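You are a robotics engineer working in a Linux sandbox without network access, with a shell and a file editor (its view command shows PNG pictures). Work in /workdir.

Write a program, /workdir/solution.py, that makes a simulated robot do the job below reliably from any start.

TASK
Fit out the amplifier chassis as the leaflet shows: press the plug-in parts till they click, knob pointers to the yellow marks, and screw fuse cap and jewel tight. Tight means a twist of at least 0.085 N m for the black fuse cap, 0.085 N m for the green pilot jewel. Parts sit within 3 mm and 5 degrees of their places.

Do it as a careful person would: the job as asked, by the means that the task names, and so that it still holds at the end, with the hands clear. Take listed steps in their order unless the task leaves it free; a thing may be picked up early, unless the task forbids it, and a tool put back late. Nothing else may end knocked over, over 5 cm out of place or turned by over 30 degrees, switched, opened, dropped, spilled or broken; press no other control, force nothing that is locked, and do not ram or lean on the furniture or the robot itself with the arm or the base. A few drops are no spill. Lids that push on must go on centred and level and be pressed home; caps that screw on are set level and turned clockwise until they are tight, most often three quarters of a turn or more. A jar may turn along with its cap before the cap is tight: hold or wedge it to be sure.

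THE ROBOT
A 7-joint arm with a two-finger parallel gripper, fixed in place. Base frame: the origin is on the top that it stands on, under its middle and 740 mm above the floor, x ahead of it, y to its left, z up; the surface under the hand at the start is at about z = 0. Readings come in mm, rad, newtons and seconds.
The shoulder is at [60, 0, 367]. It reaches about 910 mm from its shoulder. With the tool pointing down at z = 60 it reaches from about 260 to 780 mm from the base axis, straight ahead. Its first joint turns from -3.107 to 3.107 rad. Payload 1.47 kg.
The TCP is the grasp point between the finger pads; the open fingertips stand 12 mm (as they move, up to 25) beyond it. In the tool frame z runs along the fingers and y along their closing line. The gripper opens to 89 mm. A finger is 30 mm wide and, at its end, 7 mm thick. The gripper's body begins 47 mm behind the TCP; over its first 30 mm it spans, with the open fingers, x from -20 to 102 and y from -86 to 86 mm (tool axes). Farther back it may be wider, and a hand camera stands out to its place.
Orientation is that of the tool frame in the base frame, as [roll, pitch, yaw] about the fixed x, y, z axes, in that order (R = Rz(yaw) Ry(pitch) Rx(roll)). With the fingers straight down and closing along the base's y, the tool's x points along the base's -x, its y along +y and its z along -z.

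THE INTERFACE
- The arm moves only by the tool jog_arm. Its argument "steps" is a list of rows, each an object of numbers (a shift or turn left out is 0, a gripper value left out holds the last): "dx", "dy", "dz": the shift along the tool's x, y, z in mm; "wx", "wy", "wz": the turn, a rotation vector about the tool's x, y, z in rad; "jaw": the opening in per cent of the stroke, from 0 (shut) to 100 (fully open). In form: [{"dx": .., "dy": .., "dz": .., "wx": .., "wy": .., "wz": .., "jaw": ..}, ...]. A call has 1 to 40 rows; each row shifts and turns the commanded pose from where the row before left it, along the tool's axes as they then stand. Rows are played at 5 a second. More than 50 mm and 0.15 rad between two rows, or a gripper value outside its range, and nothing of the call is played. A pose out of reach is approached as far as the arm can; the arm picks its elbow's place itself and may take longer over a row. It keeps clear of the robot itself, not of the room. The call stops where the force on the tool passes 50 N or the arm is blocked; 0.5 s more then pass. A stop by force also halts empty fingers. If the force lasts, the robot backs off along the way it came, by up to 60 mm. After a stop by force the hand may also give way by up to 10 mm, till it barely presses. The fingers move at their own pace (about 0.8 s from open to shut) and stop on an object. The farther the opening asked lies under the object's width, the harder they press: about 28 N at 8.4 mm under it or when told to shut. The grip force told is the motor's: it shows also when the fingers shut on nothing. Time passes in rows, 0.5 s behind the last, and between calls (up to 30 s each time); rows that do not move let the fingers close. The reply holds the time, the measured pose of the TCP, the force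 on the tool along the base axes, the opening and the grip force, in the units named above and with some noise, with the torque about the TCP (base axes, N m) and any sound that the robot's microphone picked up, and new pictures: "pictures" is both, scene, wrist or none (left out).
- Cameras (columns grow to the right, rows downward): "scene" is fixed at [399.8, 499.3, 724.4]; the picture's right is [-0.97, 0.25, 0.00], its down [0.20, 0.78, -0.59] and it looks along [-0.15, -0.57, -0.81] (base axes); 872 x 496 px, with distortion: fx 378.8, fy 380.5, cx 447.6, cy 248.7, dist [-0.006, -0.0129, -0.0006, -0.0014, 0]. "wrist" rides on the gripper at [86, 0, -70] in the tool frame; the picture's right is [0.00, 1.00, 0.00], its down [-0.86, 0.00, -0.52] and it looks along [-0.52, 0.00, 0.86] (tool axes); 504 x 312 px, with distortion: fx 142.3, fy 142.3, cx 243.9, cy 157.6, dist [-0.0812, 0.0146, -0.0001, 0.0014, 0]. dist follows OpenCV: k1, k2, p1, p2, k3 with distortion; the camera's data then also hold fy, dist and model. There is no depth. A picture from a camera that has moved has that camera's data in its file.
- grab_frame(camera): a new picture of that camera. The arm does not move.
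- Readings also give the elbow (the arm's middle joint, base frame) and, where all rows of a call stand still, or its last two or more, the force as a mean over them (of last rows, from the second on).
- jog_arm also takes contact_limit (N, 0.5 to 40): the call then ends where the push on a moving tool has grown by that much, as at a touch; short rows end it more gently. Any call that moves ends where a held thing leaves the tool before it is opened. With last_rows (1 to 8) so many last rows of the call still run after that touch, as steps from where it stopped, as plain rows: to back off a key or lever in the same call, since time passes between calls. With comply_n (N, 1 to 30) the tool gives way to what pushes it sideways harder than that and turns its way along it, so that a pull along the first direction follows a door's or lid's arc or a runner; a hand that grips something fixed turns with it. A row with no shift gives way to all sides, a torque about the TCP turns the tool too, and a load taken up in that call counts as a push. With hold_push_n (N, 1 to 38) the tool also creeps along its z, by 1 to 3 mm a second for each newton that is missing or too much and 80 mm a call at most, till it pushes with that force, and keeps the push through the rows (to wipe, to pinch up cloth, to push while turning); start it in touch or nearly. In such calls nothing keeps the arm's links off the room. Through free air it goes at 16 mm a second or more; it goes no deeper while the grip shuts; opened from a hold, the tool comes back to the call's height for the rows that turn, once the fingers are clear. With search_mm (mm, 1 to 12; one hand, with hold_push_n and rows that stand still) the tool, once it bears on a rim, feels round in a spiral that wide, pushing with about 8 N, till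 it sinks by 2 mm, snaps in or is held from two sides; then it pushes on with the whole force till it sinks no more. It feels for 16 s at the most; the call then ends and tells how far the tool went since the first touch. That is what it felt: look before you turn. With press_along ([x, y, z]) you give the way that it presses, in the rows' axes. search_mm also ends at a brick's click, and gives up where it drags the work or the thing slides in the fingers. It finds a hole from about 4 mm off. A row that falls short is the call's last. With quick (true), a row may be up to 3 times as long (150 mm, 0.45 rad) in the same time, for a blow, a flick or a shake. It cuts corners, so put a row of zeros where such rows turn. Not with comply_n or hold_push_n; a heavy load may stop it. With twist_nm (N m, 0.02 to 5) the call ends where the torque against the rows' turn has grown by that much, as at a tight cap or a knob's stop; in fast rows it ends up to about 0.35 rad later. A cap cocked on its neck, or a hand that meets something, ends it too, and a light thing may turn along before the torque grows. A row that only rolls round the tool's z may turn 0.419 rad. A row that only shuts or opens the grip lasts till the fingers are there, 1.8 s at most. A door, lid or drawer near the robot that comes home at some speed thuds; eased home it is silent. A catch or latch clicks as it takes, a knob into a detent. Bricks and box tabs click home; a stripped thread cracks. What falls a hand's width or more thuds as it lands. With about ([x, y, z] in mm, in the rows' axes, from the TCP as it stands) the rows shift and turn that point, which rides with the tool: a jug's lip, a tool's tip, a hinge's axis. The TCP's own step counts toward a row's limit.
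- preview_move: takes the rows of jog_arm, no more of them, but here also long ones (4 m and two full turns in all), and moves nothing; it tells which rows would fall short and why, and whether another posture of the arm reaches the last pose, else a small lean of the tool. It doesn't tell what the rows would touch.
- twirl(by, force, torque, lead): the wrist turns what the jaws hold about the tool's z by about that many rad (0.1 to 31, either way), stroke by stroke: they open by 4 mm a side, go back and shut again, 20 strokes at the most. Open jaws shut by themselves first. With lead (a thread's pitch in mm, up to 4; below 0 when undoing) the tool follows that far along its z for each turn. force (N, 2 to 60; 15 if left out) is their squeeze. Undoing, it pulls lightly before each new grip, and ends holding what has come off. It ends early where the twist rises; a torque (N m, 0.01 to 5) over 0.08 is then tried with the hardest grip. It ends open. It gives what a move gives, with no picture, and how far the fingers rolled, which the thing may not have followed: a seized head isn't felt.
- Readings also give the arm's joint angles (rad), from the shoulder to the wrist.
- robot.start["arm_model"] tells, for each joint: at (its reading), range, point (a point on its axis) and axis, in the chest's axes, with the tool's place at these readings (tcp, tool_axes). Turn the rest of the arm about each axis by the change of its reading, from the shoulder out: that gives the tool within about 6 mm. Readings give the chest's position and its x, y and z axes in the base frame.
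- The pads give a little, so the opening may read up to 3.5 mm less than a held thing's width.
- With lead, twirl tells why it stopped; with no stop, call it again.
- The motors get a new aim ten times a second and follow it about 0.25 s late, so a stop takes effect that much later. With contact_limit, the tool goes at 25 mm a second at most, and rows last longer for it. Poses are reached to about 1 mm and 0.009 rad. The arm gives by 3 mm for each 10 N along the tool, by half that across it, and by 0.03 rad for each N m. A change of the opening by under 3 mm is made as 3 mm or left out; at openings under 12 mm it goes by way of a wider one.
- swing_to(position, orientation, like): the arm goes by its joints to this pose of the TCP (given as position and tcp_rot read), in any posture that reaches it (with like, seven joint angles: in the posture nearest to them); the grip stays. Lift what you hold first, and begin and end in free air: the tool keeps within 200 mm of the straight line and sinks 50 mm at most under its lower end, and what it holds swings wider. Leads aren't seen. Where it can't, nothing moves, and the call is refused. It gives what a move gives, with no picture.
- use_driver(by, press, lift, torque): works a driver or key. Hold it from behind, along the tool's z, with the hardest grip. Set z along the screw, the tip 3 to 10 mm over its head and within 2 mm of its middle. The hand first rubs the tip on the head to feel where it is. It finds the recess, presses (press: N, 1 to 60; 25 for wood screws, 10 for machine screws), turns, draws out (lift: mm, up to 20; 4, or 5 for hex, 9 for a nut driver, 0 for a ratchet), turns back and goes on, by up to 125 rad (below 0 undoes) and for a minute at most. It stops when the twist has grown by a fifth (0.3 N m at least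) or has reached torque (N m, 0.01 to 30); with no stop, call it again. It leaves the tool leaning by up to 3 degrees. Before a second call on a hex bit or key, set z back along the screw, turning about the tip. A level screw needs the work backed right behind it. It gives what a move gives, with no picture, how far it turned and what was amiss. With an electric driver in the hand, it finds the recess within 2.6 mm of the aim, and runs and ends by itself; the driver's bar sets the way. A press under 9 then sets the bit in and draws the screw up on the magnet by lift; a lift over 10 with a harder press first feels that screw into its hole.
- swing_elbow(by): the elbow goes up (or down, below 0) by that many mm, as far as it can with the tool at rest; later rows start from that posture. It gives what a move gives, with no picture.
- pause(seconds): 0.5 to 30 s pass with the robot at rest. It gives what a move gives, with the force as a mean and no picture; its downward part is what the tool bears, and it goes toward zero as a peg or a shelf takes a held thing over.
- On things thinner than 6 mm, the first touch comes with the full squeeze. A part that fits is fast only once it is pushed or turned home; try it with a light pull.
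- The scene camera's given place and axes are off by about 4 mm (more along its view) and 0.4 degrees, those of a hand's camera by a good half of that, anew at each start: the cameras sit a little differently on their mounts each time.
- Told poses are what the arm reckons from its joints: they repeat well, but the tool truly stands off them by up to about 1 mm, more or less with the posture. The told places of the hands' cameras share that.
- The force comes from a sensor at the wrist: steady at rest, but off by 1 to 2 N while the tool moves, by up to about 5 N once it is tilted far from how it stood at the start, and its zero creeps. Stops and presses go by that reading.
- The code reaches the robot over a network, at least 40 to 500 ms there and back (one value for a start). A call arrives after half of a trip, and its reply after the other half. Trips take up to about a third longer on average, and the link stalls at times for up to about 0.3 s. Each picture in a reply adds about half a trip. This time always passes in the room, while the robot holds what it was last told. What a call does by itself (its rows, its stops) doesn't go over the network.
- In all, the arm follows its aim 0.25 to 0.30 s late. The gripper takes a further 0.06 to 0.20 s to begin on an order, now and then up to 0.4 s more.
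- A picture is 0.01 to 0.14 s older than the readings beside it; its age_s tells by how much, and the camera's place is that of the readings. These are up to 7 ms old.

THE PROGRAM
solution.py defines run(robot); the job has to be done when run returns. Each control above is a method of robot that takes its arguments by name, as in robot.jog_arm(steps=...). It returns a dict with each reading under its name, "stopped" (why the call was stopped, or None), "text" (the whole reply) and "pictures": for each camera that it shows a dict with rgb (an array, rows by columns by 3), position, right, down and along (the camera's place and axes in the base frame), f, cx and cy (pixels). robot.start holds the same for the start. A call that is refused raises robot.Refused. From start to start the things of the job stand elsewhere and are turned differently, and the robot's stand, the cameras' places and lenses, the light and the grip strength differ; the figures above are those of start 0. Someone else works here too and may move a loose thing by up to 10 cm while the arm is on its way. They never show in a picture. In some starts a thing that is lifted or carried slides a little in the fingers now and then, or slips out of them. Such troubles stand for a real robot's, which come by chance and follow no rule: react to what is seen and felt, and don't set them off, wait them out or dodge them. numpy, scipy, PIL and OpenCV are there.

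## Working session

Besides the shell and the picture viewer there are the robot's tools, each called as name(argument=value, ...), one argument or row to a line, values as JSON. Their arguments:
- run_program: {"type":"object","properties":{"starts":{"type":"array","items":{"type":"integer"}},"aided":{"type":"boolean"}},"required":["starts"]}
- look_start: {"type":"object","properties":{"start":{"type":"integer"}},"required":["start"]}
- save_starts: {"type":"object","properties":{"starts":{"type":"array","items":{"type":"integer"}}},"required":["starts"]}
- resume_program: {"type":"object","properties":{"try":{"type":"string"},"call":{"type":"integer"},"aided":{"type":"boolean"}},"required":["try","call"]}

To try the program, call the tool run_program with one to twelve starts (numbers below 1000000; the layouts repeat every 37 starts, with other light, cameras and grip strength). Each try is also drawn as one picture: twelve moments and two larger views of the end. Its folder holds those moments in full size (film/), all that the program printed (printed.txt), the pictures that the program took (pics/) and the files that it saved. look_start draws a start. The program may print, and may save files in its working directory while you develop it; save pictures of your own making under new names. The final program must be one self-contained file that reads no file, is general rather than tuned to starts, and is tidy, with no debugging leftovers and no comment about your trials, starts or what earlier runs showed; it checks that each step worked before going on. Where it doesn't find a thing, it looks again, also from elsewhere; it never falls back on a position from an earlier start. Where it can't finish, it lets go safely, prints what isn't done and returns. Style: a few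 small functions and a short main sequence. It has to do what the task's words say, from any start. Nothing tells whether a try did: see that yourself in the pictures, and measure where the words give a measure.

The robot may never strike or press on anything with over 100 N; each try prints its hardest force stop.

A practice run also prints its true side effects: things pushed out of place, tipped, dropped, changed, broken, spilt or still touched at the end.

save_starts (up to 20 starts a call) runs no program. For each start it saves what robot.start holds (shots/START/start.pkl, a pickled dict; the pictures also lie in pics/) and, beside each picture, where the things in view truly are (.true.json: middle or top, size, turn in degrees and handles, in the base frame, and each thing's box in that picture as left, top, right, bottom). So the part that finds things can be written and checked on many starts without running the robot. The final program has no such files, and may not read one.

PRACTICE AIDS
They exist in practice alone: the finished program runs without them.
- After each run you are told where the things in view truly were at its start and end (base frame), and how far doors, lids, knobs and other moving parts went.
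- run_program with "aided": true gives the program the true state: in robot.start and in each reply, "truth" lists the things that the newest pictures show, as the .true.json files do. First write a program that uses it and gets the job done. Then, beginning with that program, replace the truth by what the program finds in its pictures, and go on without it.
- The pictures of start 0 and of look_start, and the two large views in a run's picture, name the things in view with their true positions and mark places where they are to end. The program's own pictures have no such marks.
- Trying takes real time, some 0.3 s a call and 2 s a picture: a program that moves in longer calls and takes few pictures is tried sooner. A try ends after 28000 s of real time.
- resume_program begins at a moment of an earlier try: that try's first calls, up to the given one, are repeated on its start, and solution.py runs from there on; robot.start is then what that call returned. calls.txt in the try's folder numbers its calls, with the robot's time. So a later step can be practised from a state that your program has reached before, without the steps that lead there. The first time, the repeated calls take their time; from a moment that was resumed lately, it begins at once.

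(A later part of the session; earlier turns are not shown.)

```bash
cd /workdir && wc src/* && cat src/a_geom.py src/b_arm.py
```

```text
   156    618   5090 src/a_geom.py
   300   2170  16213 src/b_arm.py
   112    683   5787 src/c_view.py
    83    645   4604 src/d_chassis.py
    78    616   4685 src/e_parts.py
   103    818   6443 src/f_bench.py
   151   1118   9129 src/g_sight.py
   230   1949  13349 src/h_plan.py
   172   1161   9798 src/i_shop.py
   442   2381  20559 src/j_job.py
   335    383  39468 src/z_weights.py
  2162  12542 135125 total
import base64
import functools
import io
import itertools
import lzma
from types import SimpleNamespace

import cv2
import numpy as np
from numpy.lib.stride_tricks import sliding_window_view
from scipy.optimize import least_squares
from scipy.spatial.transform import Rotation
from scipy.special import softmax

# ---------------------------------------------------------------- geometry

UP, SKEW = np.array([0.0, 0.0, 1.0]), np.array([0.61, 0.53, 0.59])
CHANCE = np.random.default_rng(0)


def vec(*values):
    return np.array(values, float)


def norm(v):
    return np.sqrt(dot(v, v))


def dot(a, b):
    return np.einsum("...i,...i->...", a, b)


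def unit(v):
    return v / np.maximum(norm(v), 1e-9)[..., None]


def wrap(angle):
    return (angle + np.pi) % (2 * np.pi) - np.pi


def heading(angle):
    """The level unit vector at this angle from the base's x."""
    return np.stack([np.cos(angle), np.sin(angle), np.zeros(np.shape(angle))], -1)


def turn(axis, angle):
    """Rotation matrices about x, y or z (axis 0, 1 or 2)."""
    j, k = (axis + 1) % 3, (axis + 2) % 3
    R = np.zeros(np.shape(angle) + (3, 3))
    R[..., axis, axis] = 1
    R[..., j, j] = R[..., k, k] = np.cos(angle)
    R[..., k, j], R[..., j, k] = np.sin(angle), -np.sin(angle)
    return R


def frame(z, x):
    """Rotation matrices with this z axis and an x axis as near as can be to x."""
    z = unit(z)
    x = unit(x - z * dot(x, z)[..., None])
    return np.stack(np.broadcast_arrays(x, np.cross(z, x), z), -1)


def rotvec(R):
    return Rotation.from_matrix(R).as_rotvec()


def rotation(v):
    return Rotation.from_rotvec(v).as_matrix()


def angle_between(a, b):
    return np.arctan2(norm(np.cross(a, b)), dot(a, b))


def grid(*axes):
    """All combinations of the values, one column for each axis."""
    return np.stack(np.meshgrid(*axes, indexing="ij"), -1).reshape(-1, len(axes)).astype(float)


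def climb(score, starts, spread, rounds=10, tries=24):
    """Moves each row of starts to where score is highest nearby. Gives the rows and their scores."""
    x, rng = starts, np.random.default_rng(0)
    for shrink in np.geomspace(1, 0.08, rounds):
        steps = shrink * spread * rng.normal(size=(len(x), tries // 2, x.shape[1]))
        trials = x[:, None] + np.concatenate([steps, -steps, 0 * steps[:, :1]], 1)
        scores = score(trials)
        best = np.take_along_axis(trials, np.argsort(-scores)[:, :4, None], 1)
        x = vec(0.5, 0.25, 0.15, 0.1) @ best
    return x, score(x[:, None])[:, 0]


class Place:
    """A level frame on the table."""

    def __init__(self, x, y, yaw):
        self.pose, self.R = vec(x, y, yaw), turn(2, yaw)

    def at(self, *local):
        return self.put(vec(*local))

    def put(self, points):
        return vec(*self.pose[:2], 0) + points @ self.R.T

    def take(self, points):
        return (points - vec(*self.pose[:2], 0)) @ self.R

    def box(self, centre, half):
        return Box(self.at(*centre), half, self.R)


class Box:
    def __init__(self, centre, half, R=np.eye(3)):
        self.centre, self.half, self.R = np.asarray(centre, float), np.asarray(half, float), R

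    def distance(self, points):
        d = np.abs((points - self.centre) @ self.R) - self.half
        return norm(np.maximum(d, 0)) + np.minimum(d.max(-1), 0)

    def hull(self):
        return self.centre + (grid(*[np.linspace(-1, 1, 9)] * 3) * self.half) @ self.R.T


class Cylinder:
    def __init__(self, foot, axis, length, radius):
        self.centre, self.axis = foot + axis * length / 2, axis
        self.half = vec(radius, length / 2)

    def distance(self, points):
        offset = points - self.centre
        along = offset @ self.axis
        a = np.sqrt(np.maximum(dot(offset, offset) - along ** 2, 0)) - self.half[0]
        b = np.abs(along) - self.half[1]
        return np.hypot(np.maximum(a, 0), np.maximum(b, 0)) + np.minimum(np.maximum(a, b), 0)

    def hull(self):
        rim = self.half[0] * heading(np.arange(16) * np.pi / 8) @ frame(self.axis, SKEW).T
        return self.centre + np.concatenate([rim - self.half[1] * self.axis, rim + self.half[1] * self.axis])


def clearance(balls, solids, far=40.0):
    """Least gap between sets of balls (..., n, [x, y, z, radius]) and the solids."""
    points, radii = balls[..., :3].reshape(-1, *balls.shape[-2:-1], 3), balls[..., 3].reshape(-1, balls.shape[-2])
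    gap = np.full(radii.shape[0], float(far))
    low, high, reach = points.min(0, initial=1e4), points.max(0, initial=-1e4), radii.max(0, initial=0) + far
    for solid in solids:
        near = norm(np.clip(solid.centre, low, high) - solid.centre) < norm(solid.half) + reach
        if near.any():
            gap = np.minimum(gap, (solid.distance(points[:, near]) - radii[:, near]).min(-1))
    return gap.reshape(balls.shape[:-2])


def carried(balls, p, R):
    """Balls given in a frame, placed at the poses (p, R) of that frame."""
    points = p[..., None, :] + balls[:, :3] @ np.swapaxes(R, -1, -2)
    return np.concatenate([points, np.broadcast_to(balls[:, 3:], points.shape[:-1] + (1,))], -1)


# ---------------------------------------------------------------- the robot's shape and motion

SHOULDER = vec(60, 0, 367)
UPPER_ARM, FOREARM, WRIST = vec(52.5, 0, 293), vec(-77.5, 0, 342.5), vec(-76, 0, 247)
STAND = [Box((5, 40, 85), (135, 170, 15)), Cylinder(vec(0, 0, 0), UP, 70, 110),
         Cylinder(vec(60, 0, 100), UP, 12, 64), Cylinder(vec(60, 0, 100), UP, 190, 48)]
TABLE = Box((0, 0, -50), (2000, 2000, 50))
POSTS = [Cylinder(vec(-100, 170, 100), UP, 900, 35), Cylinder(vec(60, 0, 100), UP, 190, 62)]
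JOINT_GIVE, TOOL_GIVE = 1e-6 * vec(0.7, 1.2, 1.5, 1.1, 1.0, 0.9, 1.2), 0.26  # rad for each N mm, mm for each N
FULL_OPENING = 88.9
NOTHING = np.zeros((0, 4))
PAD_WIDTH, PAD_LENGTH = 30.0, 37.0
KNUCKLES = grid([0], [-50, 50], [-60], [39])  # the room that the arm keeps between them and its own base


def fingertip(opening):
    """How far the fingertips stand beyond the TCP."""
    return np.sqrt(55.0 ** 2 - (opening / 2 - 9) ** 2) - 30


@functools.cache
def hand_balls(opening):
    """The gripper and its camera as balls in the tool frame."""
    y, z = opening / 2, fingertip(opening)
    finger = [grid(np.linspace(-11.5, 11.5, 5), [y + 3.5], z - 3.5 - vec(0, 6, 13, 21, 29, 37), [3.5]),
              grid([-4, 4], [y + 9.5], [z - 12], [4.5]), grid([-3, 3], [y + 12], [z - 21], [6]),
              grid([0], [y + 13], [z - 31], [9]), grid([-8, 8], [y + 11], [z - 47], [8]),
              grid([0], [y + 19], [z - 44], [9]), grid([0], [y + 26], [z - 59], [9]),
              grid([0], [0.75 * y + 46], [-40 - 0.72 * y], [11])]
    body = [grid([-7, 6, 19], np.linspace(-41, 41, 5), [-61], [13]), grid([3, 13], [-31, 0, 31], [-84], [23]),
            grid([-7, 13], [-31, 0, 31], [-106], [23]), grid([0], [-12, 12], [-135, -160], [40]),
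            grid([-46], [-12, 12], [-97, -113], [16]), grid([93], [0], [-85], [20]),
            grid([66], [0], [-104], [12]), grid([0], [0], [-200, -240], [48])]
    finger = np.concatenate(finger)
    return np.concatenate([finger, finger * (1, -1, 1, 1)] + body)


def hand_clearance(opening, p, R, solids, far=40.0):
    """The gap between the hand and the solids at each of many poses."""
    return np.concatenate([clearance(carried(hand_balls(opening), p[i:i + 400], R[i:i + 400]), solids, far)
                           for i in range(0, len(p) + 1, 400)])


def forward(q):
    """The tool's pose, and the arm's links as balls, at joint angles q."""
    R3 = turn(2, q[..., 0]) @ turn(1, q[..., 1]) @ turn(2, q[..., 2])
    R4 = R3 @ turn(1, q[..., 3])
    R6 = R4 @ turn(2, q[..., 4]) @ turn(1, q[..., 5])
    elbow = SHOULDER + R3 @ UPPER_ARM
    wrist = elbow + R4 @ FOREARM
    links = [carried(grid([0], [0], [-100], [62]), elbow, R3), carried(grid([0], [-45, 45], [0], [58]), elbow, R3),
             carried(grid([0], [0], [-260, -180, -100], [52]), wrist, R4),
             carried(grid([0], [-40, 40], [0], [50]), wrist, R6)]
    return wrist + R6 @ WRIST, R6 @ turn(2, q[..., 6] + np.pi), np.concatenate(links, -2)


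def bearing(p):
    """The way in which points lie from the shoulder, as an angle from the base's x."""
    return np.arctan2(p[..., 1], p[..., 0] - SHOULDER[0])


def postures(p, R, limits, q7=np.linspace(-2.95, 2.95, 60)):
    """All joint angles that give this tool pose without winding the arm up, over a range of angles of the last joint."""
    R6 = R @ turn(2, -q7 - np.pi)
    span = p - R6 @ WRIST - SHOULDER
    d, l1, l2 = norm(span), norm(UPPER_ARM), norm(FOREARM)
    sx, sz = dot(span, R6[..., 0]), dot(span, R6[..., 2])
    with np.errstate(invalid="ignore"):
        q4 = np.arccos((d * d - l1 * l1 - l2 * l2) / (2 * l1 * l2))
        q4 += np.arctan2(UPPER_ARM[0], UPPER_ARM[2]) - np.arctan2(FOREARM[0], FOREARM[2])
        span4 = FOREARM + turn(1, -q4) @ UPPER_ARM
        spread = np.arccos(span4[:, 2] / np.hypot(sx, sz))
    found = []
    for side in (1, -1):
        q6 = wrap(-np.arctan2(sx, sz) - side * spread)
        R5 = R6 @ turn(1, -q6)
        q5 = wrap(np.arctan2(0, span4[:, 0]) - np.arctan2(dot(span, R5[..., 1]), dot(span, R5[..., 0])))
        R3 = R5 @ turn(2, -q5) @ turn(1, -q4)
        q1, q3 = np.arctan2(R3[:, 1, 2], R3[:, 0, 2]), np.arctan2(R3[:, 2, 1], -R3[:, 2, 0])
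        q2 = np.arccos(np.clip(R3[:, 2, 2], -1, 1))
        found += [np.stack([q1, q2, q3, q4, q5, q6, q7], 1),
                  np.stack([wrap(q1 + np.pi), -q2, wrap(q3 + np.pi), q4, q5, q6, q7], 1)]
    q = np.concatenate(found)
    winding = np.abs(q[:, 0] + q[:, 2] - bearing(p))
    return q[((q > limits[0] + 0.06) & (q < limits[1] - 0.06)).all(1) & (winding < 2.5)]


def jacobian(q):
    """How the tool's place (in units of 300 mm) and turn follow from the joints."""
    p, R, _ = forward(np.concatenate([q[..., None, :], q[..., None, :] + 1e-4 * np.eye(7)], -2))
    W = R[..., 1:, :, :] @ np.swapaxes(R[..., :1, :, :], -1, -2)
    spin = np.stack([W[..., 2, 1], W[..., 0, 2], W[..., 1, 0]], -1)
    return np.swapaxes(np.concatenate([(p[..., 1:, :] - p[..., :1, :]) / 300, spin], -1), -1, -2) / 1e-4


def row(shift, spin):
    return dict(zip(("dx", "dy", "dz", "wx", "wy", "wz"), map(float, [*shift, *spin])))


class Trouble(Exception):
    """A step did not go as planned."""


class Arm:
    def __init__(self, robot):
        self.robot = robot
        self.limits = np.array(robot.start["arm_model"]["range"]).T
        self.load, self.bias, self.barred = NOTHING, np.zeros(6), []
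        self.clicked = self.bumped = False
        self.note(robot.start)

    def note(self, reply):
        self.reply, self.q = reply, vec(*reply["joint angles"])
        self.p, self.R = vec(*reply["position"]), Rotation.from_euler("xyz", reply["tcp_rot"]).as_matrix()
        self.opening, self.wrench = reply["opening"], np.r_[reply["contact_force"], reply["ft_torque"]]
        self.force, self.torque = np.split(self.wrench - self.bias, 2)
        self.clicked |= "snap" in reply.get("heard", "")
        self.bumped |= "passed its limit" in (reply["stopped"] or "") or "pop" in reply.get("heard", "")
        if "out of reach" in reply.get("text", ""):
            self.barred.append((self.p, self.R))
        return reply

    def jog(self, rows, **options):
        try:
            return self.note(self.robot.jog_arm(steps=rows, **options))
        except self.robot.Refused as refusal:
            raise Trouble(f"a move was refused ({refusal})")

    def line(self, p, R=None, step=30.0, rest=0, **options):
        """Moves the tool straight to a pose, by step mm a row, and rests there for some rows."""
        R = self.R if R is None else R
        spin = rotvec(self.R.T @ R)
        n = int(np.clip(np.ceil(max(norm(p - self.p) / step, norm(spin) / 0.12)), 1, 40 - rest))
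        rows = [row((p - self.p) / n @ self.R @ rotation(spin * i / n), spin / n) for i in range(n)]
        return self.jog(rows + [{}] * rest, **options)

    def go(self, p, R=None, step=30.0, tolerance=2, **options):
        """Moves the tool straight to a pose in free air and checks that it got there."""
        for _ in range(2):
            if self.line(p, R, step, rest=1, **options)["stopped"]:
                raise Trouble(f"the arm {self.reply['stopped']}")
            if norm(self.p - p) < tolerance:
                return
        raise Trouble("the arm fell short")

    def bear(self, force, p, R):
        """Pushes straight down with about this force while the tool stays over the pose (p, R).
        The joints give under a load, and not only upward, so their aim is set against that."""
        J = jacobian(self.q) * vec(300, 300, 300, 1, 1, 1)[:, None]
        excess = self.force * (UP if force and self.opening < 2.5 else 1) - force * UP
        aim = ((J * JOINT_GIVE) @ J[:3].T + TOOL_GIVE * np.eye(6, 3)) @ excess
        aim += 0.7 * np.r_[(p - self.p) * (1, 1, 0), rotvec(R @ self.R.T)]
        return self.jog([row(aim[:3] @ self.R, aim[3:] @ self.R), {}, {}])

    def pushing(self, force):
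        """The options of a call that keeps a downward push."""
        return dict(hold_push_n=force, press_along=(-UP @ self.R).tolist())

    def roll(self, angle, centre, step, rest=0, **options):
        """Turns the tool about the upright through centre, by step rad a row, and rests for some rows."""
        count, pivot = int(np.ceil(abs(angle) / step)), (centre - self.p) * (1, 1, 0) @ self.R
        return self.jog([row(0 * UP, UP @ self.R * angle / count)] * count + [{}] * rest, about=pivot.tolist(), **options)

    def ease(self):
        """Takes a push off."""
        for _ in range(3):
            if norm(self.force) > 3:
                self.bear(0, self.p, self.R)

    def tare(self):
        """Takes the force and torque that show now, with nothing touched, for zero."""
        self.bias, self.force, self.torque = self.wrench, np.zeros(3), np.zeros(3)

    def twist(self, centre):
        """The torque on the tool about the upright through centre."""
        return self.torque[2] + np.cross(self.p - centre, self.force)[2] / 1000

    def jaws(self, opening):
        return self.jog([{"jaw": float(np.clip(100 * opening / FULL_OPENING, 0, 100))}])

    def body_clearance(self, q, solids, opening):
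        """Gaps of the hand with its load, and of the links, to the solids and to the robot itself."""
        p, R, links = forward(q)
        hand = carried(np.concatenate([hand_balls(opening)[::2], hand_balls(opening)[-40:], self.load]), p, R)
        bulge = SHOULDER + (turn(2, q[..., :1]) @ vec(0, 30, -95))
        to_shoulder = (np.minimum(norm(hand[..., :3] - SHOULDER) - 103, norm(hand[..., :3] - bulge) - 124)
                       - hand[..., 3]).min(-1)
        to_forearm = (norm(hand[..., -40:, None, :3] - links[..., None, :5, :3])
                      - hand[..., -40:, None, 3] - links[..., None, :5, 3]).min((-1, -2))
        own = np.min([to_shoulder, to_forearm, clearance(hand, STAND + POSTS), clearance(carried(KNUCKLES, p, R), POSTS[1:])], 0)
        return clearance(hand, solids + [TABLE]), np.minimum(clearance(links, solids + STAND + POSTS[:1] + [TABLE]), own + 15)

    def posture_for(self, poses, solids, opening):
        """Joint angles at the first pose from which the arm can run through the others, and their cost."""
        path = [postures(*poses[0], self.limits)]
        if not len(path[0]) or any(norm(p - at) < 40 and norm(R - axes).max() < 0.3
                                   for p, R in poses for at, axes in self.barred):
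            return None, np.inf
        cost = np.zeros(len(path[0]))
        for p, R in poses[1:]:
            nearby = postures(p, R, self.limits)
            if not len(nearby):
                return None, np.inf
            jump = norm(path[-1][:, None] - nearby)
            path.append(nearby[jump.argmin(1)])
            cost += jump.min(1) ** 2 + 10 * (jump.min(1) > 1.0)
        path = np.array(path)
        margin = np.minimum(path - self.limits[0], self.limits[1] - path).min((0, 2))
        weakest = np.linalg.svd(jacobian(path), compute_uv=False)[..., -1].min(0)
        gap = self.body_clearance(path, solids, opening)[1].min(0)
        elbow = forward(path)[2][..., 1:3, 2].mean((0, 2))
        cost += 4 * np.maximum(0.4 - margin, 0) + 20 * np.maximum(0.15 - weakest, 0) + (660 - elbow) / 200
        cost += (40 - gap) / 30 + 10 * (gap < 15)
        cost = np.where(cost < 9, cost + 0.12 * np.abs(path[0] - self.q).sum(1), np.inf)
        return (path[0, cost.argmin()], cost.min()) if cost.min() < np.inf else (None, np.inf)

    def passable(self, a, b, ends, solids):
        """Whether straight moves of the joints from a to b touch nothing and keep the hand downward and near its line.
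        Next to the ends of the way the room may be as tight as it is there."""
        t = np.linspace(0, 1, 6 + int(5 * norm(b - a).max(initial=0)))[:, None]
        q = a[:, None] + t * (b - a)[:, None]
        p, R, _ = forward(q)
        upturn = R[..., 2, 2].max(1) - R[:, [0, -1], 2, 2].max(1)
        stray = norm(p - p[:, :1] - t * (p[:, -1:] - p[:, :1])).max(1)
        sink = p[:, [0, -1], 2].min(1) - p[..., 2].min(1)
        free = (stray < 170) & (sink < 40) & (upturn < 0.25) & (R[..., 2, 2].max(1) < -0.1)
        free &= (np.abs(bearing(p)).max(1) < 2.6) & (p[..., 2].max(1) < 650)
        if free.any():
            hand, links = self.body_clearance(q[free], solids, self.opening)
            hand_room, link_room = (gap.min() - 1 for gap in self.body_clearance(ends, solids, self.opening))
            away = 40 * norm(q[free, :, None] - ends).min(-1)
            free[free] = ((hand > np.minimum(25, np.clip(hand_room, 0, 9) + away)) & (links > min(link_room, 25))).all(1)
        return free

    def route(self, goal, solids):
        """Joint waypoints to the goal along which nothing is touched; none if there is no such way.
        Trees of free moves grow from both ends until they meet."""
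        ends = np.array([self.q, goal])
        trees, fresh = [[[self.q]], [[goal]]], [[self.q]]
        for count, spread in enumerate(np.geomspace(0.15, 1.6, 40)):
            tree = trees[1 - count % 2]
            tips, new = (np.reshape([way[-1] for way in ways], (-1, 7)) for ways in (tree, fresh))
            nearest = norm(new[:, None] - tips).argmin(1)
            joined = [fresh[i] + tree[nearest[i]][::-1] for i in np.flatnonzero(self.passable(new, tips[nearest], ends, solids))]
            if joined:
                way = np.array(min(joined, key=lambda way: norm(np.diff(way, axis=0)).sum()))
                return self.shortened(way[::-1] if count % 2 else way, solids)
            aims = self.q + CHANCE.random((60, 1)) * (goal - self.q) + spread * CHANCE.normal(size=(60, 7))
            aims = np.clip(aims, *(self.limits + [[0.1], [-0.1]]))
            nearest = norm(aims[:, None] - tips).argmin(1)
            steps = aims - tips[nearest]
            aims = tips[nearest] + unit(steps) * np.minimum(norm(steps), CHANCE.uniform(0.3, 1.5, 60))[:, None]
            fresh = [tree[nearest[i]] + [aims[i]] for i in np.flatnonzero(self.passable(tips[nearest], aims, ends, solids))]
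            tree += fresh
        return []

    def shortened(self, way, solids):
        """The waypoints after the first that a way can't do without."""
        kept = [0]
        while (i := kept[-1]) < len(way) - 1:
            free = self.passable(way[i] + 0 * way[i + 1:], way[i + 1:], way[[0, -1]], solids)
            kept.append(i + 1 + np.flatnonzero(free).max(initial=0))
        return list(way[kept[1:]])

    def leg(self, q, splits=3):
        """Goes straight by the joints to a posture, in pieces if it is refused as a whole. Tells whether it did."""
        p, R, _ = forward(q)
        try:
            self.note(self.robot.swing_to(position=p.tolist(), like=q.tolist(),
                                          orientation=Rotation.from_matrix(R).as_euler("xyz").tolist()))
        except self.robot.Refused:
            return splits > 0 and self.leg((self.q + q) / 2, splits - 1) and self.leg(q, splits - 1)
        if self.reply["stopped"]:
            raise Trouble(f"the arm {self.reply['stopped']}")
        return True

    def legs(self, q):
        """Goes there in short legs, since the arm may pick a way of its own for a long or bent one."""
        p = forward(np.linspace(self.q, q, 3))[0]
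        count = max(np.sqrt(norm(p[1] - p[::2].mean(0)) / 35), np.abs(q - self.q).max() / (0.5 if len(self.load) else 1.2))
        return all(map(self.leg, np.linspace(self.q, q, int(count) + 2)[1:]))

    def retreat(self):
        """Lifts the hand out of close quarters, to where it is easily turned."""
        outward = (self.p - SHOULDER) * (1, 1, 0)
        self.line(self.p + 60 * UP, step=15, contact_limit=10)
        self.line(vec(*self.p[:2], 340) + unit(outward) * (np.clip(norm(outward), 330, 600) - norm(outward)))

    def swing(self, goal, solids):
        """Goes to a posture, round the solids. Tells whether it did."""
        for _ in range(3):
            way = self.route(goal, solids)
            if way and all(map(self.legs, way)):
                return True
            if self.p[2] < 320:
                self.retreat()
            elif not way:
                break
        return False
```

```bash
cd /workdir && cat src/i_shop.py
```

```text
# ---------------------------------------------------------------- knowing where things are

AIRSPACE = Box((0, 0, 55), (2000, 2000, 55))
DOUBTFUL, SURE = 0.08, 0.22
STATIONS = [(130, 140), (300, 160), (460, 140), (460, -90), (340, 10), (230, -110)]  # for the camera, on either side of the chassis
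FAR_STATIONS = [(230, -300), (460, -300), (660, -120), (660, 130), (400, 330)]


def patch_round(centre, radius):
    points = grid(*[np.arange(-radius, radius + 1, 5)] * 2, [0])
    return centre * (1, 1, 0) + points[norm(points) <= radius]


class Scene:
    """What is known of the table, and the looking that keeps it true."""

    def __init__(self, arm):
        self.arm, self.mount = arm, np.zeros(6)
        self.first = View(arm.robot.start["pictures"]["wrist"])
        self.camera_p, self.camera_R = (self.first.told_p - arm.p) @ arm.R, arm.R.T @ self.first.told_R
        self.mask(self.first)
        self.bench, self.loose, self.fitted = None, [], []
        self.stale, self.vain_views, self.stray = True, [], 0

    def solids(self, *but):
        parts = [part for part in self.loose + self.fitted if part not in but]
        return self.bench.solids + self.bench.sockets + STAND + [solid for part in parts for solid in part.solids()]

    def mask(self, view):
        arm = self.arm
        view.hide(carried(np.r_[hand_balls(arm.opening), arm.load], arm.p, arm.R))
        view.clear[int(view.project(arm.p + arm.R @ vec(31, 0, -48))[1]):] = 0
        for solid in STAND:
            view.clear[view.outline(solid.hull(), 2)] = 0
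        return view

    def snap(self):
        return self.mask(View(self.arm.robot.grab_frame(camera="wrist")["pictures"]["wrist"], self.mount))

    def look(self, sights, solids, facing=None):
        """A view from the first of the sights (camera's place, target) that the arm can get to, or None.
        facing is about the way in which the top of the picture has to point."""
        arm = self.arm
        for camera, target in sights:
            R = frame(target - camera, heading(ROLLS[::2])) @ turn(1, np.radians(16))
            p = camera - R @ self.camera_p
            free = (hand_clearance(arm.opening, p, R, solids) > 8) & (R[:, 2, 2] < -0.2)
            free &= facing is None or R[:, :, 0] @ facing > 0.75
            ways = [arm.posture_for([pose], solids, arm.opening) for pose in zip(p[free], R[free])]
            for q, cost in sorted(ways, key=lambda way: way[1])[:2]:
                if q is not None and arm.swing(q, solids):
                    return self.snap()
        return None

    def look_down(self, camera, target, solids, facing=None):
        """A view from this place or, failing that, from one beside it."""
        offsets = grid([0, -70, 70, -140, 140], [0, -70, 70, -140, 140], [0])
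        return self.look([(camera + offset, target) for offset in sorted(offsets, key=norm)[:21]], solids, facing)

    def chassis_guesses(self):
        """Yields rough places of the chassis, the known one first, each with the views that gave it."""
        if self.bench:
            yield self.bench.chassis, []
        high = [self.first]
        for x, y in (330, 80), (330, -200), (250, 330), (450, 50):
            high += filter(None, [self.look_down(vec(x, y, 430), vec(x + 5, y, 0), [AIRSPACE])])
            if chassis := rough_chassis(high):
                yield chassis, high[1:]

    def find_chassis(self):
        """The chassis' place, the views that gave it and what to keep clear of.
        The views also tell how the camera sits on its mount."""
        for chassis, views in self.chassis_guesses():
            solids = [AIRSPACE, chassis.box((0, 330, 140), (260, 160, 140)),
                      chassis.box((0, 0, 0), (190, 100, 155 if self.fitted else 130))]
            views += filter(None, [self.look_down(chassis.at(x, 0, 260 if self.fitted else 235), chassis.at(0.9 * x, 0, DECK),
                                                  solids, chassis.R @ heading(np.radians(facing)))
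                                   for x, facing in ((-110, 90), (-70, -90), (40, 0), (90, 90))])
            chassis, marks = fit_chassis(views, chassis, (9, 4, 2.5), calibrate=not self.bench)
            if marks > (8 if self.bench else 15):
                self.mount = views[0].mount
                return chassis, views, solids
        raise Trouble("the chassis is not to be found")

    def survey(self, kinds, wide):
        """Looks for the bench and for loose parts of these kinds, each time from other places;
        if wide, also as far off as a dropped part may roll."""
        self.arm.jaws(FULL_OPENING)
        chassis, views, solids = self.find_chassis()
        for side, (x, y) in itertools.product((1, -1), STATIONS + wide * FAR_STATIONS):
            x, y = vec(x, y) + CHANCE.uniform(-self.stray, self.stray, 2)
            target = chassis.at(side * (51 + 0.85 * x), 3 + 0.85 * y, 0)
            views += filter(None, [self.look_down(chassis.at(side * x, y, 240), target, solids)])
        self.stray = 35
        before, self.bench, self.stale = self.bench, Bench(views, chassis), False
        for part in self.fitted:
            part.middle = chassis.put(before.chassis.take(part.middle))
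        search = Search(views + self.vain_views[-8:], self.bench, self.fitted)
        more = 160 * wide
        area = chassis.put(grid(np.arange(-620 - more, 620 + more, 5), np.arange(-280 - more, 300 + more, 5), [0]))
        self.loose = [part for kind in KINDS if kind in kinds
                      for part in search.find(kind, kinds.count(kind), area) if part.sureness > 0]

    def close_views(self, part):
        """Two views of a part from opposite sides: from its ends if it lies."""
        lying, solids, views = abs(part.axis[2]) < 0.8, self.solids(part), []
        outward = part.axis if lying else part.middle - SHOULDER
        azimuth = np.arctan2(outward[1], outward[0]) + (0 if lying else np.pi / 2) + CHANCE.uniform(-0.2, 0.2)
        swerve, rise, distance = grid(np.radians([0, 25, -25, 50, -50, 80, -80]), np.radians([48, 62, 78]), [165, 215]).T
        order = np.argsort(np.abs(swerve) + rise + distance / 120)
        for side in (0, np.pi):
            sights = np.cos(rise)[:, None] * heading(azimuth + side + swerve) + np.outer(np.sin(rise), UP)
            rays = part.middle + sights[:, None] * np.arange(15, 160, 8.0)[:, None]
            seen = clearance(np.dstack([rays, 0 * rays[..., 0]]), solids) > 4
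            cameras = part.middle + sights * distance[:, None]
            views += filter(None, [self.look([(cameras[i], part.middle) for i in sorted(order, key=lambda i: not seen[i])],
                                             solids + [AIRSPACE])])
        return views

    def examine(self, guess):
        """Looks closely at a loose part and its neighbours. Gives the part as it is now, which may be elsewhere."""
        self.arm.jaws(FULL_OPENING)
        for _ in range(3):
            views = self.close_views(guess)
            if not views:
                raise Trouble(f"the camera can't get at the {guess.kind.name}")
            self.loose.remove(guess)
            search = Search(views, self.bench, self.fitted + self.loose)
            found = search.find(guess.kind, 1, patch_round(guess.middle, 25))
            if not found or found[0].sureness < SURE:
                search = Search(views, self.bench, self.fitted + self.loose)
                found = search.find(guess.kind, 1, patch_round(guess.middle, 140))
            if not found or found[0].sureness < DOUBTFUL:
                self.stale, self.vain_views = True, self.vain_views + views
                raise Trouble(f"the {guess.kind.name} is not where it was seen")
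            part = found[0]
            steady = norm(part.middle - guess.middle) < 20 and abs(part.axis @ guess.axis) > 0.7
            self.loose.append(guess := part)
            if steady:
                self.vain_views = []
                self.refresh_neighbours(part, views)
                return part
        raise Trouble(f"the {guess.kind.name} can't be made out")

    def refresh_neighbours(self, part, views):
        for i, other in enumerate(self.loose):
            if other is not part and clearance(other.balls(), part.solids(), 99) < 40:
                search = Search(views, self.bench, [known for known in self.fitted + self.loose if known is not other])
                found = search.find(other.kind, 1, patch_round(other.middle, 15))
                if found and found[0].sureness > SURE:
                    self.loose[i] = found[0]

    def shows(self, view, part):
        """Whether a picture agrees with a part's place, as far as it shows it."""
        return Search([view], self.bench).rate(Part(part.kind, part.middle, part.axis)).sureness > -0.25

    def pointer(self, view, top):
        """The angle by which the knob with this top has to turn to point at its mark."""
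        light = view.rgb.sum(-1, dtype=np.float32)

        def darkness(lines):
            along, across = heading(lines[..., 0]), heading(lines[..., 0] + np.pi / 2)
            points = (top + lines[..., 1:] * across)[..., None, :] + np.linspace(1.2, 9.3, 17)[:, None] * along[..., None, :]
            left, line, right = (view.pick(light, points + offset * across[..., None, :]) for offset in (-1.7, 0, 1.7))
            return (1 - line / np.maximum(np.minimum(left, right), 1)).clip(-0.2).mean(-1) * (1 - 0.02 * lines[..., 1] ** 2)

        lines = grid(np.radians(np.arange(0, 360, 3)), np.arange(-2.5, 2.6, 0.25))
        best, contrast = climb(darkness, lines[[darkness(lines).argmax()]], vec(0.04, 0.2))
        if contrast[0] < 0.1:
            raise Trouble("the knob's pointer doesn't show")
        return wrap(self.bench.chassis.pose[2] + np.pi / 2 - best[0, 0])
```

```bash
cd /workdir && cat src/j_job.py; cut -c1-150 src/z_weights.py | head -8
```

```text
# ---------------------------------------------------------------- the work

TIGHT, ATTEMPTS = 0.085, 10
SILENT = CAPACITOR, CARTRIDGE


class Seat:
    """Where a part belongs, and how far its fitting has come."""

    def __init__(self, kind, socket, home, entered, push):
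        self.kind, self.socket, self.home, self.play, self.push = kind, socket, home, entered - home, push
        self.pinned, self.part, self.fast, self.done, self.failures = push > 20, None, False, False, 0


class Job:
    def __init__(self, robot):
        self.arm = Arm(robot)
        self.scene = Scene(self.arm)
        self.seats = [Seat(kind, socket, *heights) for kind, sockets, *heights in LEAFLET for socket in sockets]
        self.failures, self.taken, self.way_out, self.sight, self.suspect = 0, None, None, None, None

    def whim(self):
        """A chance amount that makes the plans differ after failures."""
        return CHANCE.uniform(0, 0.7 * self.failures)

    def survey(self, wide):
        self.arm.barred = []
        self.scene.survey([seat.kind for seat in self.seats if not seat.part], wide)

    def foot(self, seat):
        return self.scene.bench.chassis.at(*seat.socket, seat.home)

    # ---- taking and putting down

    def come_over(self, hold, p, R, q=None, **options):
        """Brings the hand right above a pose."""
        solids = self.scene.solids()
        q = hold.reach(self.arm, p, R, solids)[0] if q is None else q
        if q is None or not self.arm.swing(q, solids + [AIRSPACE]):
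            raise Trouble("there is no free way for the arm")
        self.way_out = hold, p, R
        self.arm.go(hold.descent(p)[1], R, **options)
        self.arm.tare()

    def come_away(self):
        """Lifts the hand straight up, and back to where it came from."""
        arm, (hold, p, _) = self.arm, self.way_out
        top, above, _ = hold.descent(p)
        arm.ease()
        if arm.p[2] < above[2] - 3:
            arm.go(vec(*arm.p[:2], above[2]), step=6, tolerance=20)
        arm.go(top, tolerance=np.inf)
        self.way_out = None
        if arm.p[2] < top[2] - 30:
            arm.retreat()

    def touch_down(self, p, R):
        """Lowers the hand gently until it touches. Gives how far over p that was."""
        self.arm.line(p - 4 * UP, R, step=1.5, contact_limit=2.5)
        return self.arm.p[2] - p[2]

    def take(self, part, hold, p, R):
        arm = self.arm
        arm.jaws(hold.opening)
        self.come_over(hold, p, R)
        self.sight, self.suspect = self.scene.snap(), part
        if not self.scene.shows(self.sight, part):
            raise Trouble(f"the {part.kind.name} has moved")
        arm.line(p + 18 * UP, R, step=5, rest=1, contact_limit=5)
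        if not arm.reply["stopped"]:
            arm.line(p, R, step=2, contact_limit=5)
        if arm.p[2] > p[2] + 2.5:
            raise Trouble(f"the fingers met something at the {part.kind.name}")
        arm.jaws(0)
        if not max(hold.width - 9, 2.5) < arm.opening < hold.width + 4:
            raise Trouble(f"the fingers didn't get the {part.kind.name}")
        hold = Hold(**vars(hold) | {"p": hold.p + hold.R @ ((arm.p - p) @ R * (1, 0, 1))})
        self.scene.loose.remove(part)
        self.taken, arm.load, self.suspect = (part, hold, arm.p, R), hold.load(), None
        self.come_away()

    def release(self):
        self.arm.jaws(self.way_out[0].opening)

    def let_go(self):
        self.arm.ease()
        self.taken, self.arm.load = None, NOTHING
        self.release()

    def put(self, part, hold, p, R, anyhow=False):
        """Puts the held part down, where it will rest as given."""
        self.come_over(hold, p, R, contact_limit=8)
        if self.scene.bench.level(part.middle) > part.at(0)[2] + 4 and part.axis[2] > 0.99:
            self.enter(p, R, 4)
        elif self.touch_down(p, R) > 14 and not anyhow:
            self.scene.stale = True
            raise Trouble("something is in the way on the table")
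        self.let_go()
        self.scene.loose.append(part)
        self.come_away()

    def reject(self, why):
        """Stands the held part in the open, where it settles and can be taken afresh."""
        (part, hold, *_), solids = self.taken, self.scene.solids()
        self.come_away()
        for goal, *put in itertools.islice(set_downs(self.arm, hold, self.scene.bench.free_spots(part.middle, solids), solids), 1):
            self.put(goal, hold, *put)
        raise Trouble(f"the {part.kind.name} {why}")

    def move(self, part):
        """Puts a part down in the open, upright if that is safe. Tells whether there was a way."""
        solids = self.scene.solids(part)
        spots = self.scene.bench.free_spots(part.middle, solids)
        spots = sorted(spots, key=lambda spot: self.whim())
        plan = plan_move(self.arm, part, 0, spots, solids, self.whim)
        if plan[0] > 4:
            detour = plan_move(self.arm, part, part.kind.tilt, spots, solids, self.whim)
            plan = detour if detour[0] + 1 < plan[0] else plan
        if plan[0] == np.inf and part.axis[2] < -0.7:
            plan = plan_move(self.arm, part, np.pi, spots, solids, self.whim)
        if plan[0] == np.inf:
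            return None
        _, hold, take, put, goal = plan
        self.take(part, hold, *take)
        self.put(goal, hold, *put)
        return goal

    def fetch(self, seat):
        """Takes a part for the seat from above, standing one up first if need be. One that is found in the socket
        is left there. What lies on the chassis goes first."""
        scene = self.scene
        if not any(part.kind is seat.kind for part in scene.loose):
            self.survey(wide=True)
        choice = [part for part in scene.loose if part.kind is seat.kind]
        if not choice:
            raise Trouble(f"no {seat.kind.name} is to be seen")
        part = max(choice, key=lambda part: min(part.sureness, 0.3) * 4 + part.axis[2] + 2 * self.whim()
                   + 20 * (scene.bench.level(part.middle) > 30 and part.sureness > SURE))
        for _ in range(5):
            part = scene.examine(part)
            if norm(part.at(0) - self.foot(seat)) < 6:
                scene.loose.remove(part)
                return self.seated(seat, False)
            if part.axis[2] > 0.97 and (plan := plan_fit(self.arm, part, self.foot(seat), scene.solids(part), self.whim)):
                return self.take(part, plan[0], *plan[1])
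            part = self.move(part) or self.make_room(part)
        raise Trouble(f"the {seat.kind.name} can't be taken so that it would fit")

    def make_room(self, part):
        """Moves the nearest neighbour of a part that can't be taken."""
        gaps = [(clearance(other.balls(), part.solids(), 99), other) for other in self.scene.loose if other is not part]
        for gap, other in sorted(gaps, key=lambda pair: pair[0]):
            if gap < 70 and self.move(self.scene.examine(other)):
                return min(self.scene.loose, key=lambda known: norm(known.middle - part.middle) + 99 * (known.kind is not part.kind))
        self.scene.stale = True
        raise Trouble(f"the hand can't get at the {part.kind.name}")

    # ---- at the sockets

    def come_to_socket(self, seat, hold, p, R, q=None):
        """Brings the hand above a pose at a socket. Gives by how much a picture from there shifts the socket."""
        self.come_over(hold, p, R, q)
        self.sight = self.scene.snap()
        chassis, marks = fit_chassis([self.sight], self.scene.bench.chassis)
        shift = chassis.at(*seat.socket, seat.home) - self.foot(seat)
        shift *= marks > max(4, 1.5 * norm(shift))
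        self.arm.go(hold.descent(p + shift)[1], R)
        return shift

    def held_sideways(self):
        """Whether something keeps the held part from moving to either side, once it is lifted off what it stands on."""
        arm = self.arm
        arm.ease()
        arm.line(arm.p + 2.2 * UP, rest=1)
        start = arm.p
        ends = [arm.line(start + 4 * side * arm.R[:, 1], step=0.6, contact_limit=3.5) for side in (1, -1)]
        if held := all(end["stopped"] for end in ends):
            arm.line(np.mean([end["position"] for end in ends], 0) - 2 * UP, step=1)
        return held

    def slip_in(self, R):
        """Pushes on pins that touch their socket's mouth, giving way to the sides. Tells whether they sank."""
        arm, start = self.arm, self.arm.p
        for force in 5, 8, 11, 14:
            if not arm.clicked:
                arm.bear(force, arm.p, R)
        return arm.clicked or arm.p[2] < start[2] - 1

    def enter(self, p, R, play, pinned=False):
        """Lowers the held part toward p, feeling for the hole if it stops over that by more than play. Tells whether
        it went in. A part that has slid in the fingers stops higher, but its hole holds it."""
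        arm, arm.clicked = self.arm, False
        for tries, offset in enumerate([0 * UP, *2.2 * heading(CHANCE.uniform(0, 7) + vec(0, 2, 1, 3) * np.pi / 2)]):
            if tries:
                if arm.line(vec(*arm.p[:2], max(arm.p[2] + 6, p[2] + 22)), R, step=2, contact_limit=6)["stopped"]:
                    return True
                arm.go(vec(*(p + offset)[:2], arm.p[2]))
            touch = self.touch_down(p + offset, R)
            if pinned and self.slip_in(R):
                return True
            if touch > play:
                arm.jog([{}] * 8, search_mm=3, **arm.pushing(11))
            if arm.clicked or arm.p[2] < p[2] + play and norm((arm.p - p)[:2]) < 5 or self.held_sideways():
                return True
        return False

    def bear_down(self, most, p, R):
        """Pushes harder and harder over a pose, until there is a click."""
        arm = self.arm
        for _ in range(12):
            if arm.clicked or arm.force[2] > most - 2:
                break
            arm.bear(min(arm.force[2] + 7, most), p, R)

    def turns_for(self, seat):
        """The turns about its axis in which the held part may be set in. A knob is kept off its mark,
        where it might click before it is turned true."""
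        part, hold, _, R = self.taken
        if seat.kind is not KNOB:
            return turn(2, ROLLS)
        at_mark = rotvec(R @ hold.R.T)[2] + self.scene.pointer(self.sight, part.at(KNOB.length))
        return turn(2, ROLLS[np.abs(wrap(ROLLS - at_mark)) > 0.55])

    def insert(self, seat):
        """Sets the held part into its socket, pushes it as far as the fingers can, and lets go."""
        arm, hold, axes = self.arm, self.taken[1], self.turns_for(seat)
        ways = placements(arm, hold, self.foot(seat), axes, self.scene.solids())
        if not ways:
            raise Trouble("the hand can't get at the socket")
        p, R = hold.on(self.foot(seat), axes[min(ways[:4], key=lambda i: self.whim())])
        if not self.enter(p + self.come_to_socket(seat, hold, p, R), R, seat.play, seat.pinned):
            self.reject("doesn't enter its socket")
        self.bear_down(seat.push, arm.p, R)
        if seat.pinned and not arm.clicked and arm.p[2] > p[2] + seat.play:
            self.reject("has jammed on its socket")
        self.let_go()
        self.seated(seat, arm.clicked)
        self.come_away()

    def seated(self, seat, fast):
        seat.part, seat.fast = Part(seat.kind, self.foot(seat) + UP * seat.kind.length / 2), fast
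        self.scene.fitted.append(seat.part)

    def unseat(self, seat):
        self.scene.fitted.remove(seat.part)
        seat.part, seat.fast = None, False

    def missing(self, seat):
        self.unseat(seat)
        self.scene.stale = True
        raise Trouble(f"the {seat.kind.name} is not in its socket")

    def pull(self, seat, force):
        """Pulls at a part in its socket with this force. One that comes out is rejected."""
        arm, part, stroke = self.arm, seat.part, self.come_to_turn(seat, 0.1)
        self.grip(seat, stroke)
        self.scene.stale |= force > 20
        if arm.line(arm.p + UP * (5 + force / 2), step=0.3 + force / 40, contact_limit=force)["stopped"]:
            self.let_go()
            return self.come_away()
        self.unseat(seat)
        self.taken, arm.load = (part, *self.way_out), self.way_out[0].load()
        self.reject("didn't sit right")

    def feel_top(self, seat):
        """Sets the shut fingertips lightly on a part in its socket. Gives the tool's pose for when it is home."""
        hold, q, p, R, _ = plan_stroke(self.arm, seat.kind, self.foot(seat), 0, self.scene.solids(seat.part), self.whim)
        height = (seat.kind.corners @ vec(1, np.tan(angle_between(R[:, 2], -UP)))).max()
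        p = self.foot(seat) + UP * height - fingertip(0) * R[:, 2]
        self.arm.jaws(0)
        self.come_over(hold, p, R, q)
        if self.touch_down(p, R) < -2.5:
            self.missing(seat)
        self.arm.bear(4, p, R)
        return p, R

    def press(self, seat):
        """Presses a part home, no harder than it takes to click, and feels that it is down. If no click is heard,
        a pull tells whether it is fast."""
        arm, arm.clicked = self.arm, False
        p, R = self.feel_top(seat)
        arm.clicked |= seat.fast and arm.p[2] < p[2] + 2.5
        if arm.p[2] < p[2] + seat.play:
            self.bear_down(15 if seat.kind in SILENT else min(47 + self.failures, 49), p, R)
        seat.fast, down = arm.clicked, arm.p[2] < p[2] + (2.5 if arm.clicked else 1.5)
        self.come_away()
        if not (down and (seat.fast or seat.kind in SILENT)):
            self.pull(seat, 3 if down else 40)
            seat.fast = True

    def come_to_turn(self, seat, angle):
        """Brings the open fingers down round a part in its socket. Gives the stroke by which they can turn it:
        the tool's pose at the beginning, the centre, and as much of the angle as there is room for."""
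        hold, q, p, R, angle = plan_stroke(self.arm, seat.kind, self.foot(seat), angle, self.scene.solids(seat.part), self.whim)
        self.arm.jaws(hold.opening)
        shift = self.come_to_socket(seat, hold, p, R, q)
        self.arm.line(p + shift, R, step=4, contact_limit=5)
        if norm(self.arm.p - p - shift) > 3:
            raise Trouble(f"the fingers met something at the {seat.kind.name}")
        return SimpleNamespace(p=p + shift, R=R, centre=self.foot(seat) + shift, angle=angle)

    def grip(self, seat, stroke, turned=0.0):
        """Turns the open fingers so far into a stroke and takes hold of the part in its socket."""
        arm, spin = self.arm, turn(2, turned)
        if abs(back := rotvec(spin @ stroke.R @ arm.R.T)[2]) > 0.1:
            arm.roll(back, stroke.centre, 0.14)
        arm.go(stroke.centre + spin @ (stroke.p - stroke.centre), spin @ stroke.R)
        arm.tare()
        arm.jaws(0)
        if abs(arm.opening - self.way_out[0].width) > 4:
            self.missing(seat)

    def tighten(self, stroke):
        """Turns the held cap on by small steps. Tells whether it came to resist with more than the twist asked for."""
        twists = [0, 0]
        for step in range(int(min(abs(stroke.angle), 0.8) / 0.02)):
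            self.arm.roll(-0.02, stroke.centre, 0.02, rest=2)
            twists.append(self.arm.twist(stroke.centre))
            if np.mean(twists[-3:]) > TIGHT + 0.04:
                return True
            if step > 8 and np.mean(twists[-8:]) < 0.025:
                break
        return False

    def turn_down(self, seat):
        """Turns a cap, stroke by stroke, until it is tight."""
        arm, stroke, turned = self.arm, self.come_to_turn(seat, -2.0), 0
        while not seat.fast and turned < 11 * np.pi:
            self.grip(seat, stroke)
            resists = arm.roll(stroke.angle, stroke.centre, 0.08, twist_nm=0.07, **arm.pushing(4))["stopped"]
            turned += max(norm(rotvec(arm.R @ stroke.R.T)), 0.3)
            if resists:
                self.release()
                self.grip(seat, stroke)
                seat.fast = self.tighten(stroke)
            self.release()
        self.come_away()

    def screw(self, seat):
        """Screws a cap on and feels that it is down."""
        if not seat.fast:
            self.turn_down(seat)
        p, R = self.feel_top(seat)
        seat.fast &= self.arm.p[2] < p[2] + 3 + 4 * norm(R[:2, 2])
        self.come_away()
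        if not seat.fast:
            self.pull(seat, 8)
            raise Trouble(f"the {seat.kind.name} isn't screwed down")

    def read_knob(self, seat, stroke):
        """The angle that a knob under the open fingers is short of its mark. It is read from as low as the other parts
        let it show, and if it is small, from higher up as well."""
        arm, scene, top = self.arm, self.scene, stroke.centre + UP * (KNOB.length + 1.5)
        others = [solid for part in scene.fitted if part is not seat.part for solid in part.solids()]
        way = np.linspace(0, 1, 20)[:, None]
        for _ in range(5):
            sight = np.c_[top + way * (arm.p + arm.R @ scene.camera_p - top), 11 * (1 - way)]
            if clearance(sight, others) < 0:
                arm.go(arm.p + 15 * UP)
        angle = scene.pointer(scene.snap(), top)
        if abs(angle) > 0.15:
            return angle
        arm.go(arm.p + 15 * UP)
        return angle + wrap(scene.pointer(scene.snap(), top) - angle) / 2

    def align(self, seat):
        """Turns a knob until its pointer is at the mark. One that has clicked doesn't turn, so it may have to come off."""
        arm, stroke = self.arm, self.come_to_turn(seat, 2.0)
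        arm.clicked = seat.fast
        for _ in range(6 + int(4 / stroke.angle)):
            angle, seat.fast = self.read_knob(seat, stroke), arm.clicked
            if abs(angle) < np.radians(3.5 if seat.fast else 1.5):
                return self.come_away()
            if seat.fast:
                break
            angle, turned = np.clip(angle, -stroke.angle, stroke.angle), rotvec(arm.R @ stroke.R.T)[2]
            self.grip(seat, stroke, np.clip(turned, max(-angle, 0), stroke.angle - max(angle, 0)))
            arm.roll(angle, stroke.centre, 0.12, rest=2, twist_nm=0.12)
            self.release()
        self.come_away()
        self.pull(seat, 40)
        raise Trouble("the knob is stuck off its mark")

    # ---- the steps

    def recover(self):
        """After trouble: gets the hand clear and empty, putting a held part back where it was."""
        arm = self.arm
        arm.ease()
        if self.taken and arm.jog([{}] * 3)["opening"] < 2.5:
            self.taken, arm.load, self.scene.stale = None, NOTHING, True
        if self.way_out:
            if not self.taken and arm.opening > 2.5:
                self.let_go()
            self.come_away()
        if self.taken:
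            self.put(*self.taken, anyhow=True)

    def pending(self):
        """The seats that are still to be filled or checked, in order. A knock puts all in doubt that aren't covered."""
        if self.arm.bumped:
            self.arm.bumped, self.scene.stale = False, True
            for seat in self.seats:
                seat.done = False
        return [seat for i, seat in enumerate(self.seats)
                if not (seat.done or any(cover.part and cover.socket == seat.socket for cover in self.seats[i + 1:]))]

    def fit(self, seat):
        """One try at a step of the leaflet, from wherever it has got to."""
        self.failures = seat.failures
        try:
            self.recover()
            if self.scene.stale or self.failures % 4 == 3:
                self.survey(wide=self.failures > 3)
            if self.suspect in self.scene.loose:
                part, self.suspect = self.suspect, None
                self.scene.examine(part)
            if not seat.part:
                self.fetch(seat)
            if self.taken:
                self.insert(seat)
            if seat.kind is KNOB:
                self.align(seat)
            (self.screw if seat.kind in (FUSE_CAP, JEWEL) else self.press)(seat)
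            seat.done = True
        except Trouble as trouble:
            seat.failures += 1
            print(f"Trouble with the {seat.kind.name}: {trouble}.")


def run(robot):
    job = Job(robot)
    for _ in range(ATTEMPTS * len(job.seats)):
        if not (left := job.pending()) or left[0].failures == ATTEMPTS:
            break
        job.fit(left[0])
    try:
        job.recover()
    except Trouble as trouble:
        print(f"The hand could not be cleared: {trouble}.")
    print("Not done: " + ", ".join(seat.kind.name for seat in left) if left else "The chassis is fitted out.")


# ---------------------------------------------------------------- the networks

# What a pixel shows: the room, the deck, a block, the leaflet, a cloth, or one of KINDS.
CLASS_NET = dict(channels=48, layers="bdbbdbbdbbubbubub", outputs=16, weights="""
{Wp48S^xk9=GL@E0stWa761SMbT8$j;Dg^~W&i+ty`BEQ<Cx$-NowxS`|-_F;s6Y5@BH{;hjoO66O6I5=zY0AsPnYv2*crMu(>-DX?_ID-Eeve>BqO@`%1El
TfrW`(<L9hjp(0Xygh0W-wMEOl-1F$4OZ8>byQ;&z7D=oxk~S&m%zz^Odch)-?#&)o7z7`(!O)|9u-B}5tT8+mj=B(f<P3k+Hdq54OIf9&v|MfJl<rn%<czt
```

```bash
cd /workdir && cp solution.py old/solution_052.py && rm -rf old/src17 && cp -r src old/src17
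```

```text
(no output)
```

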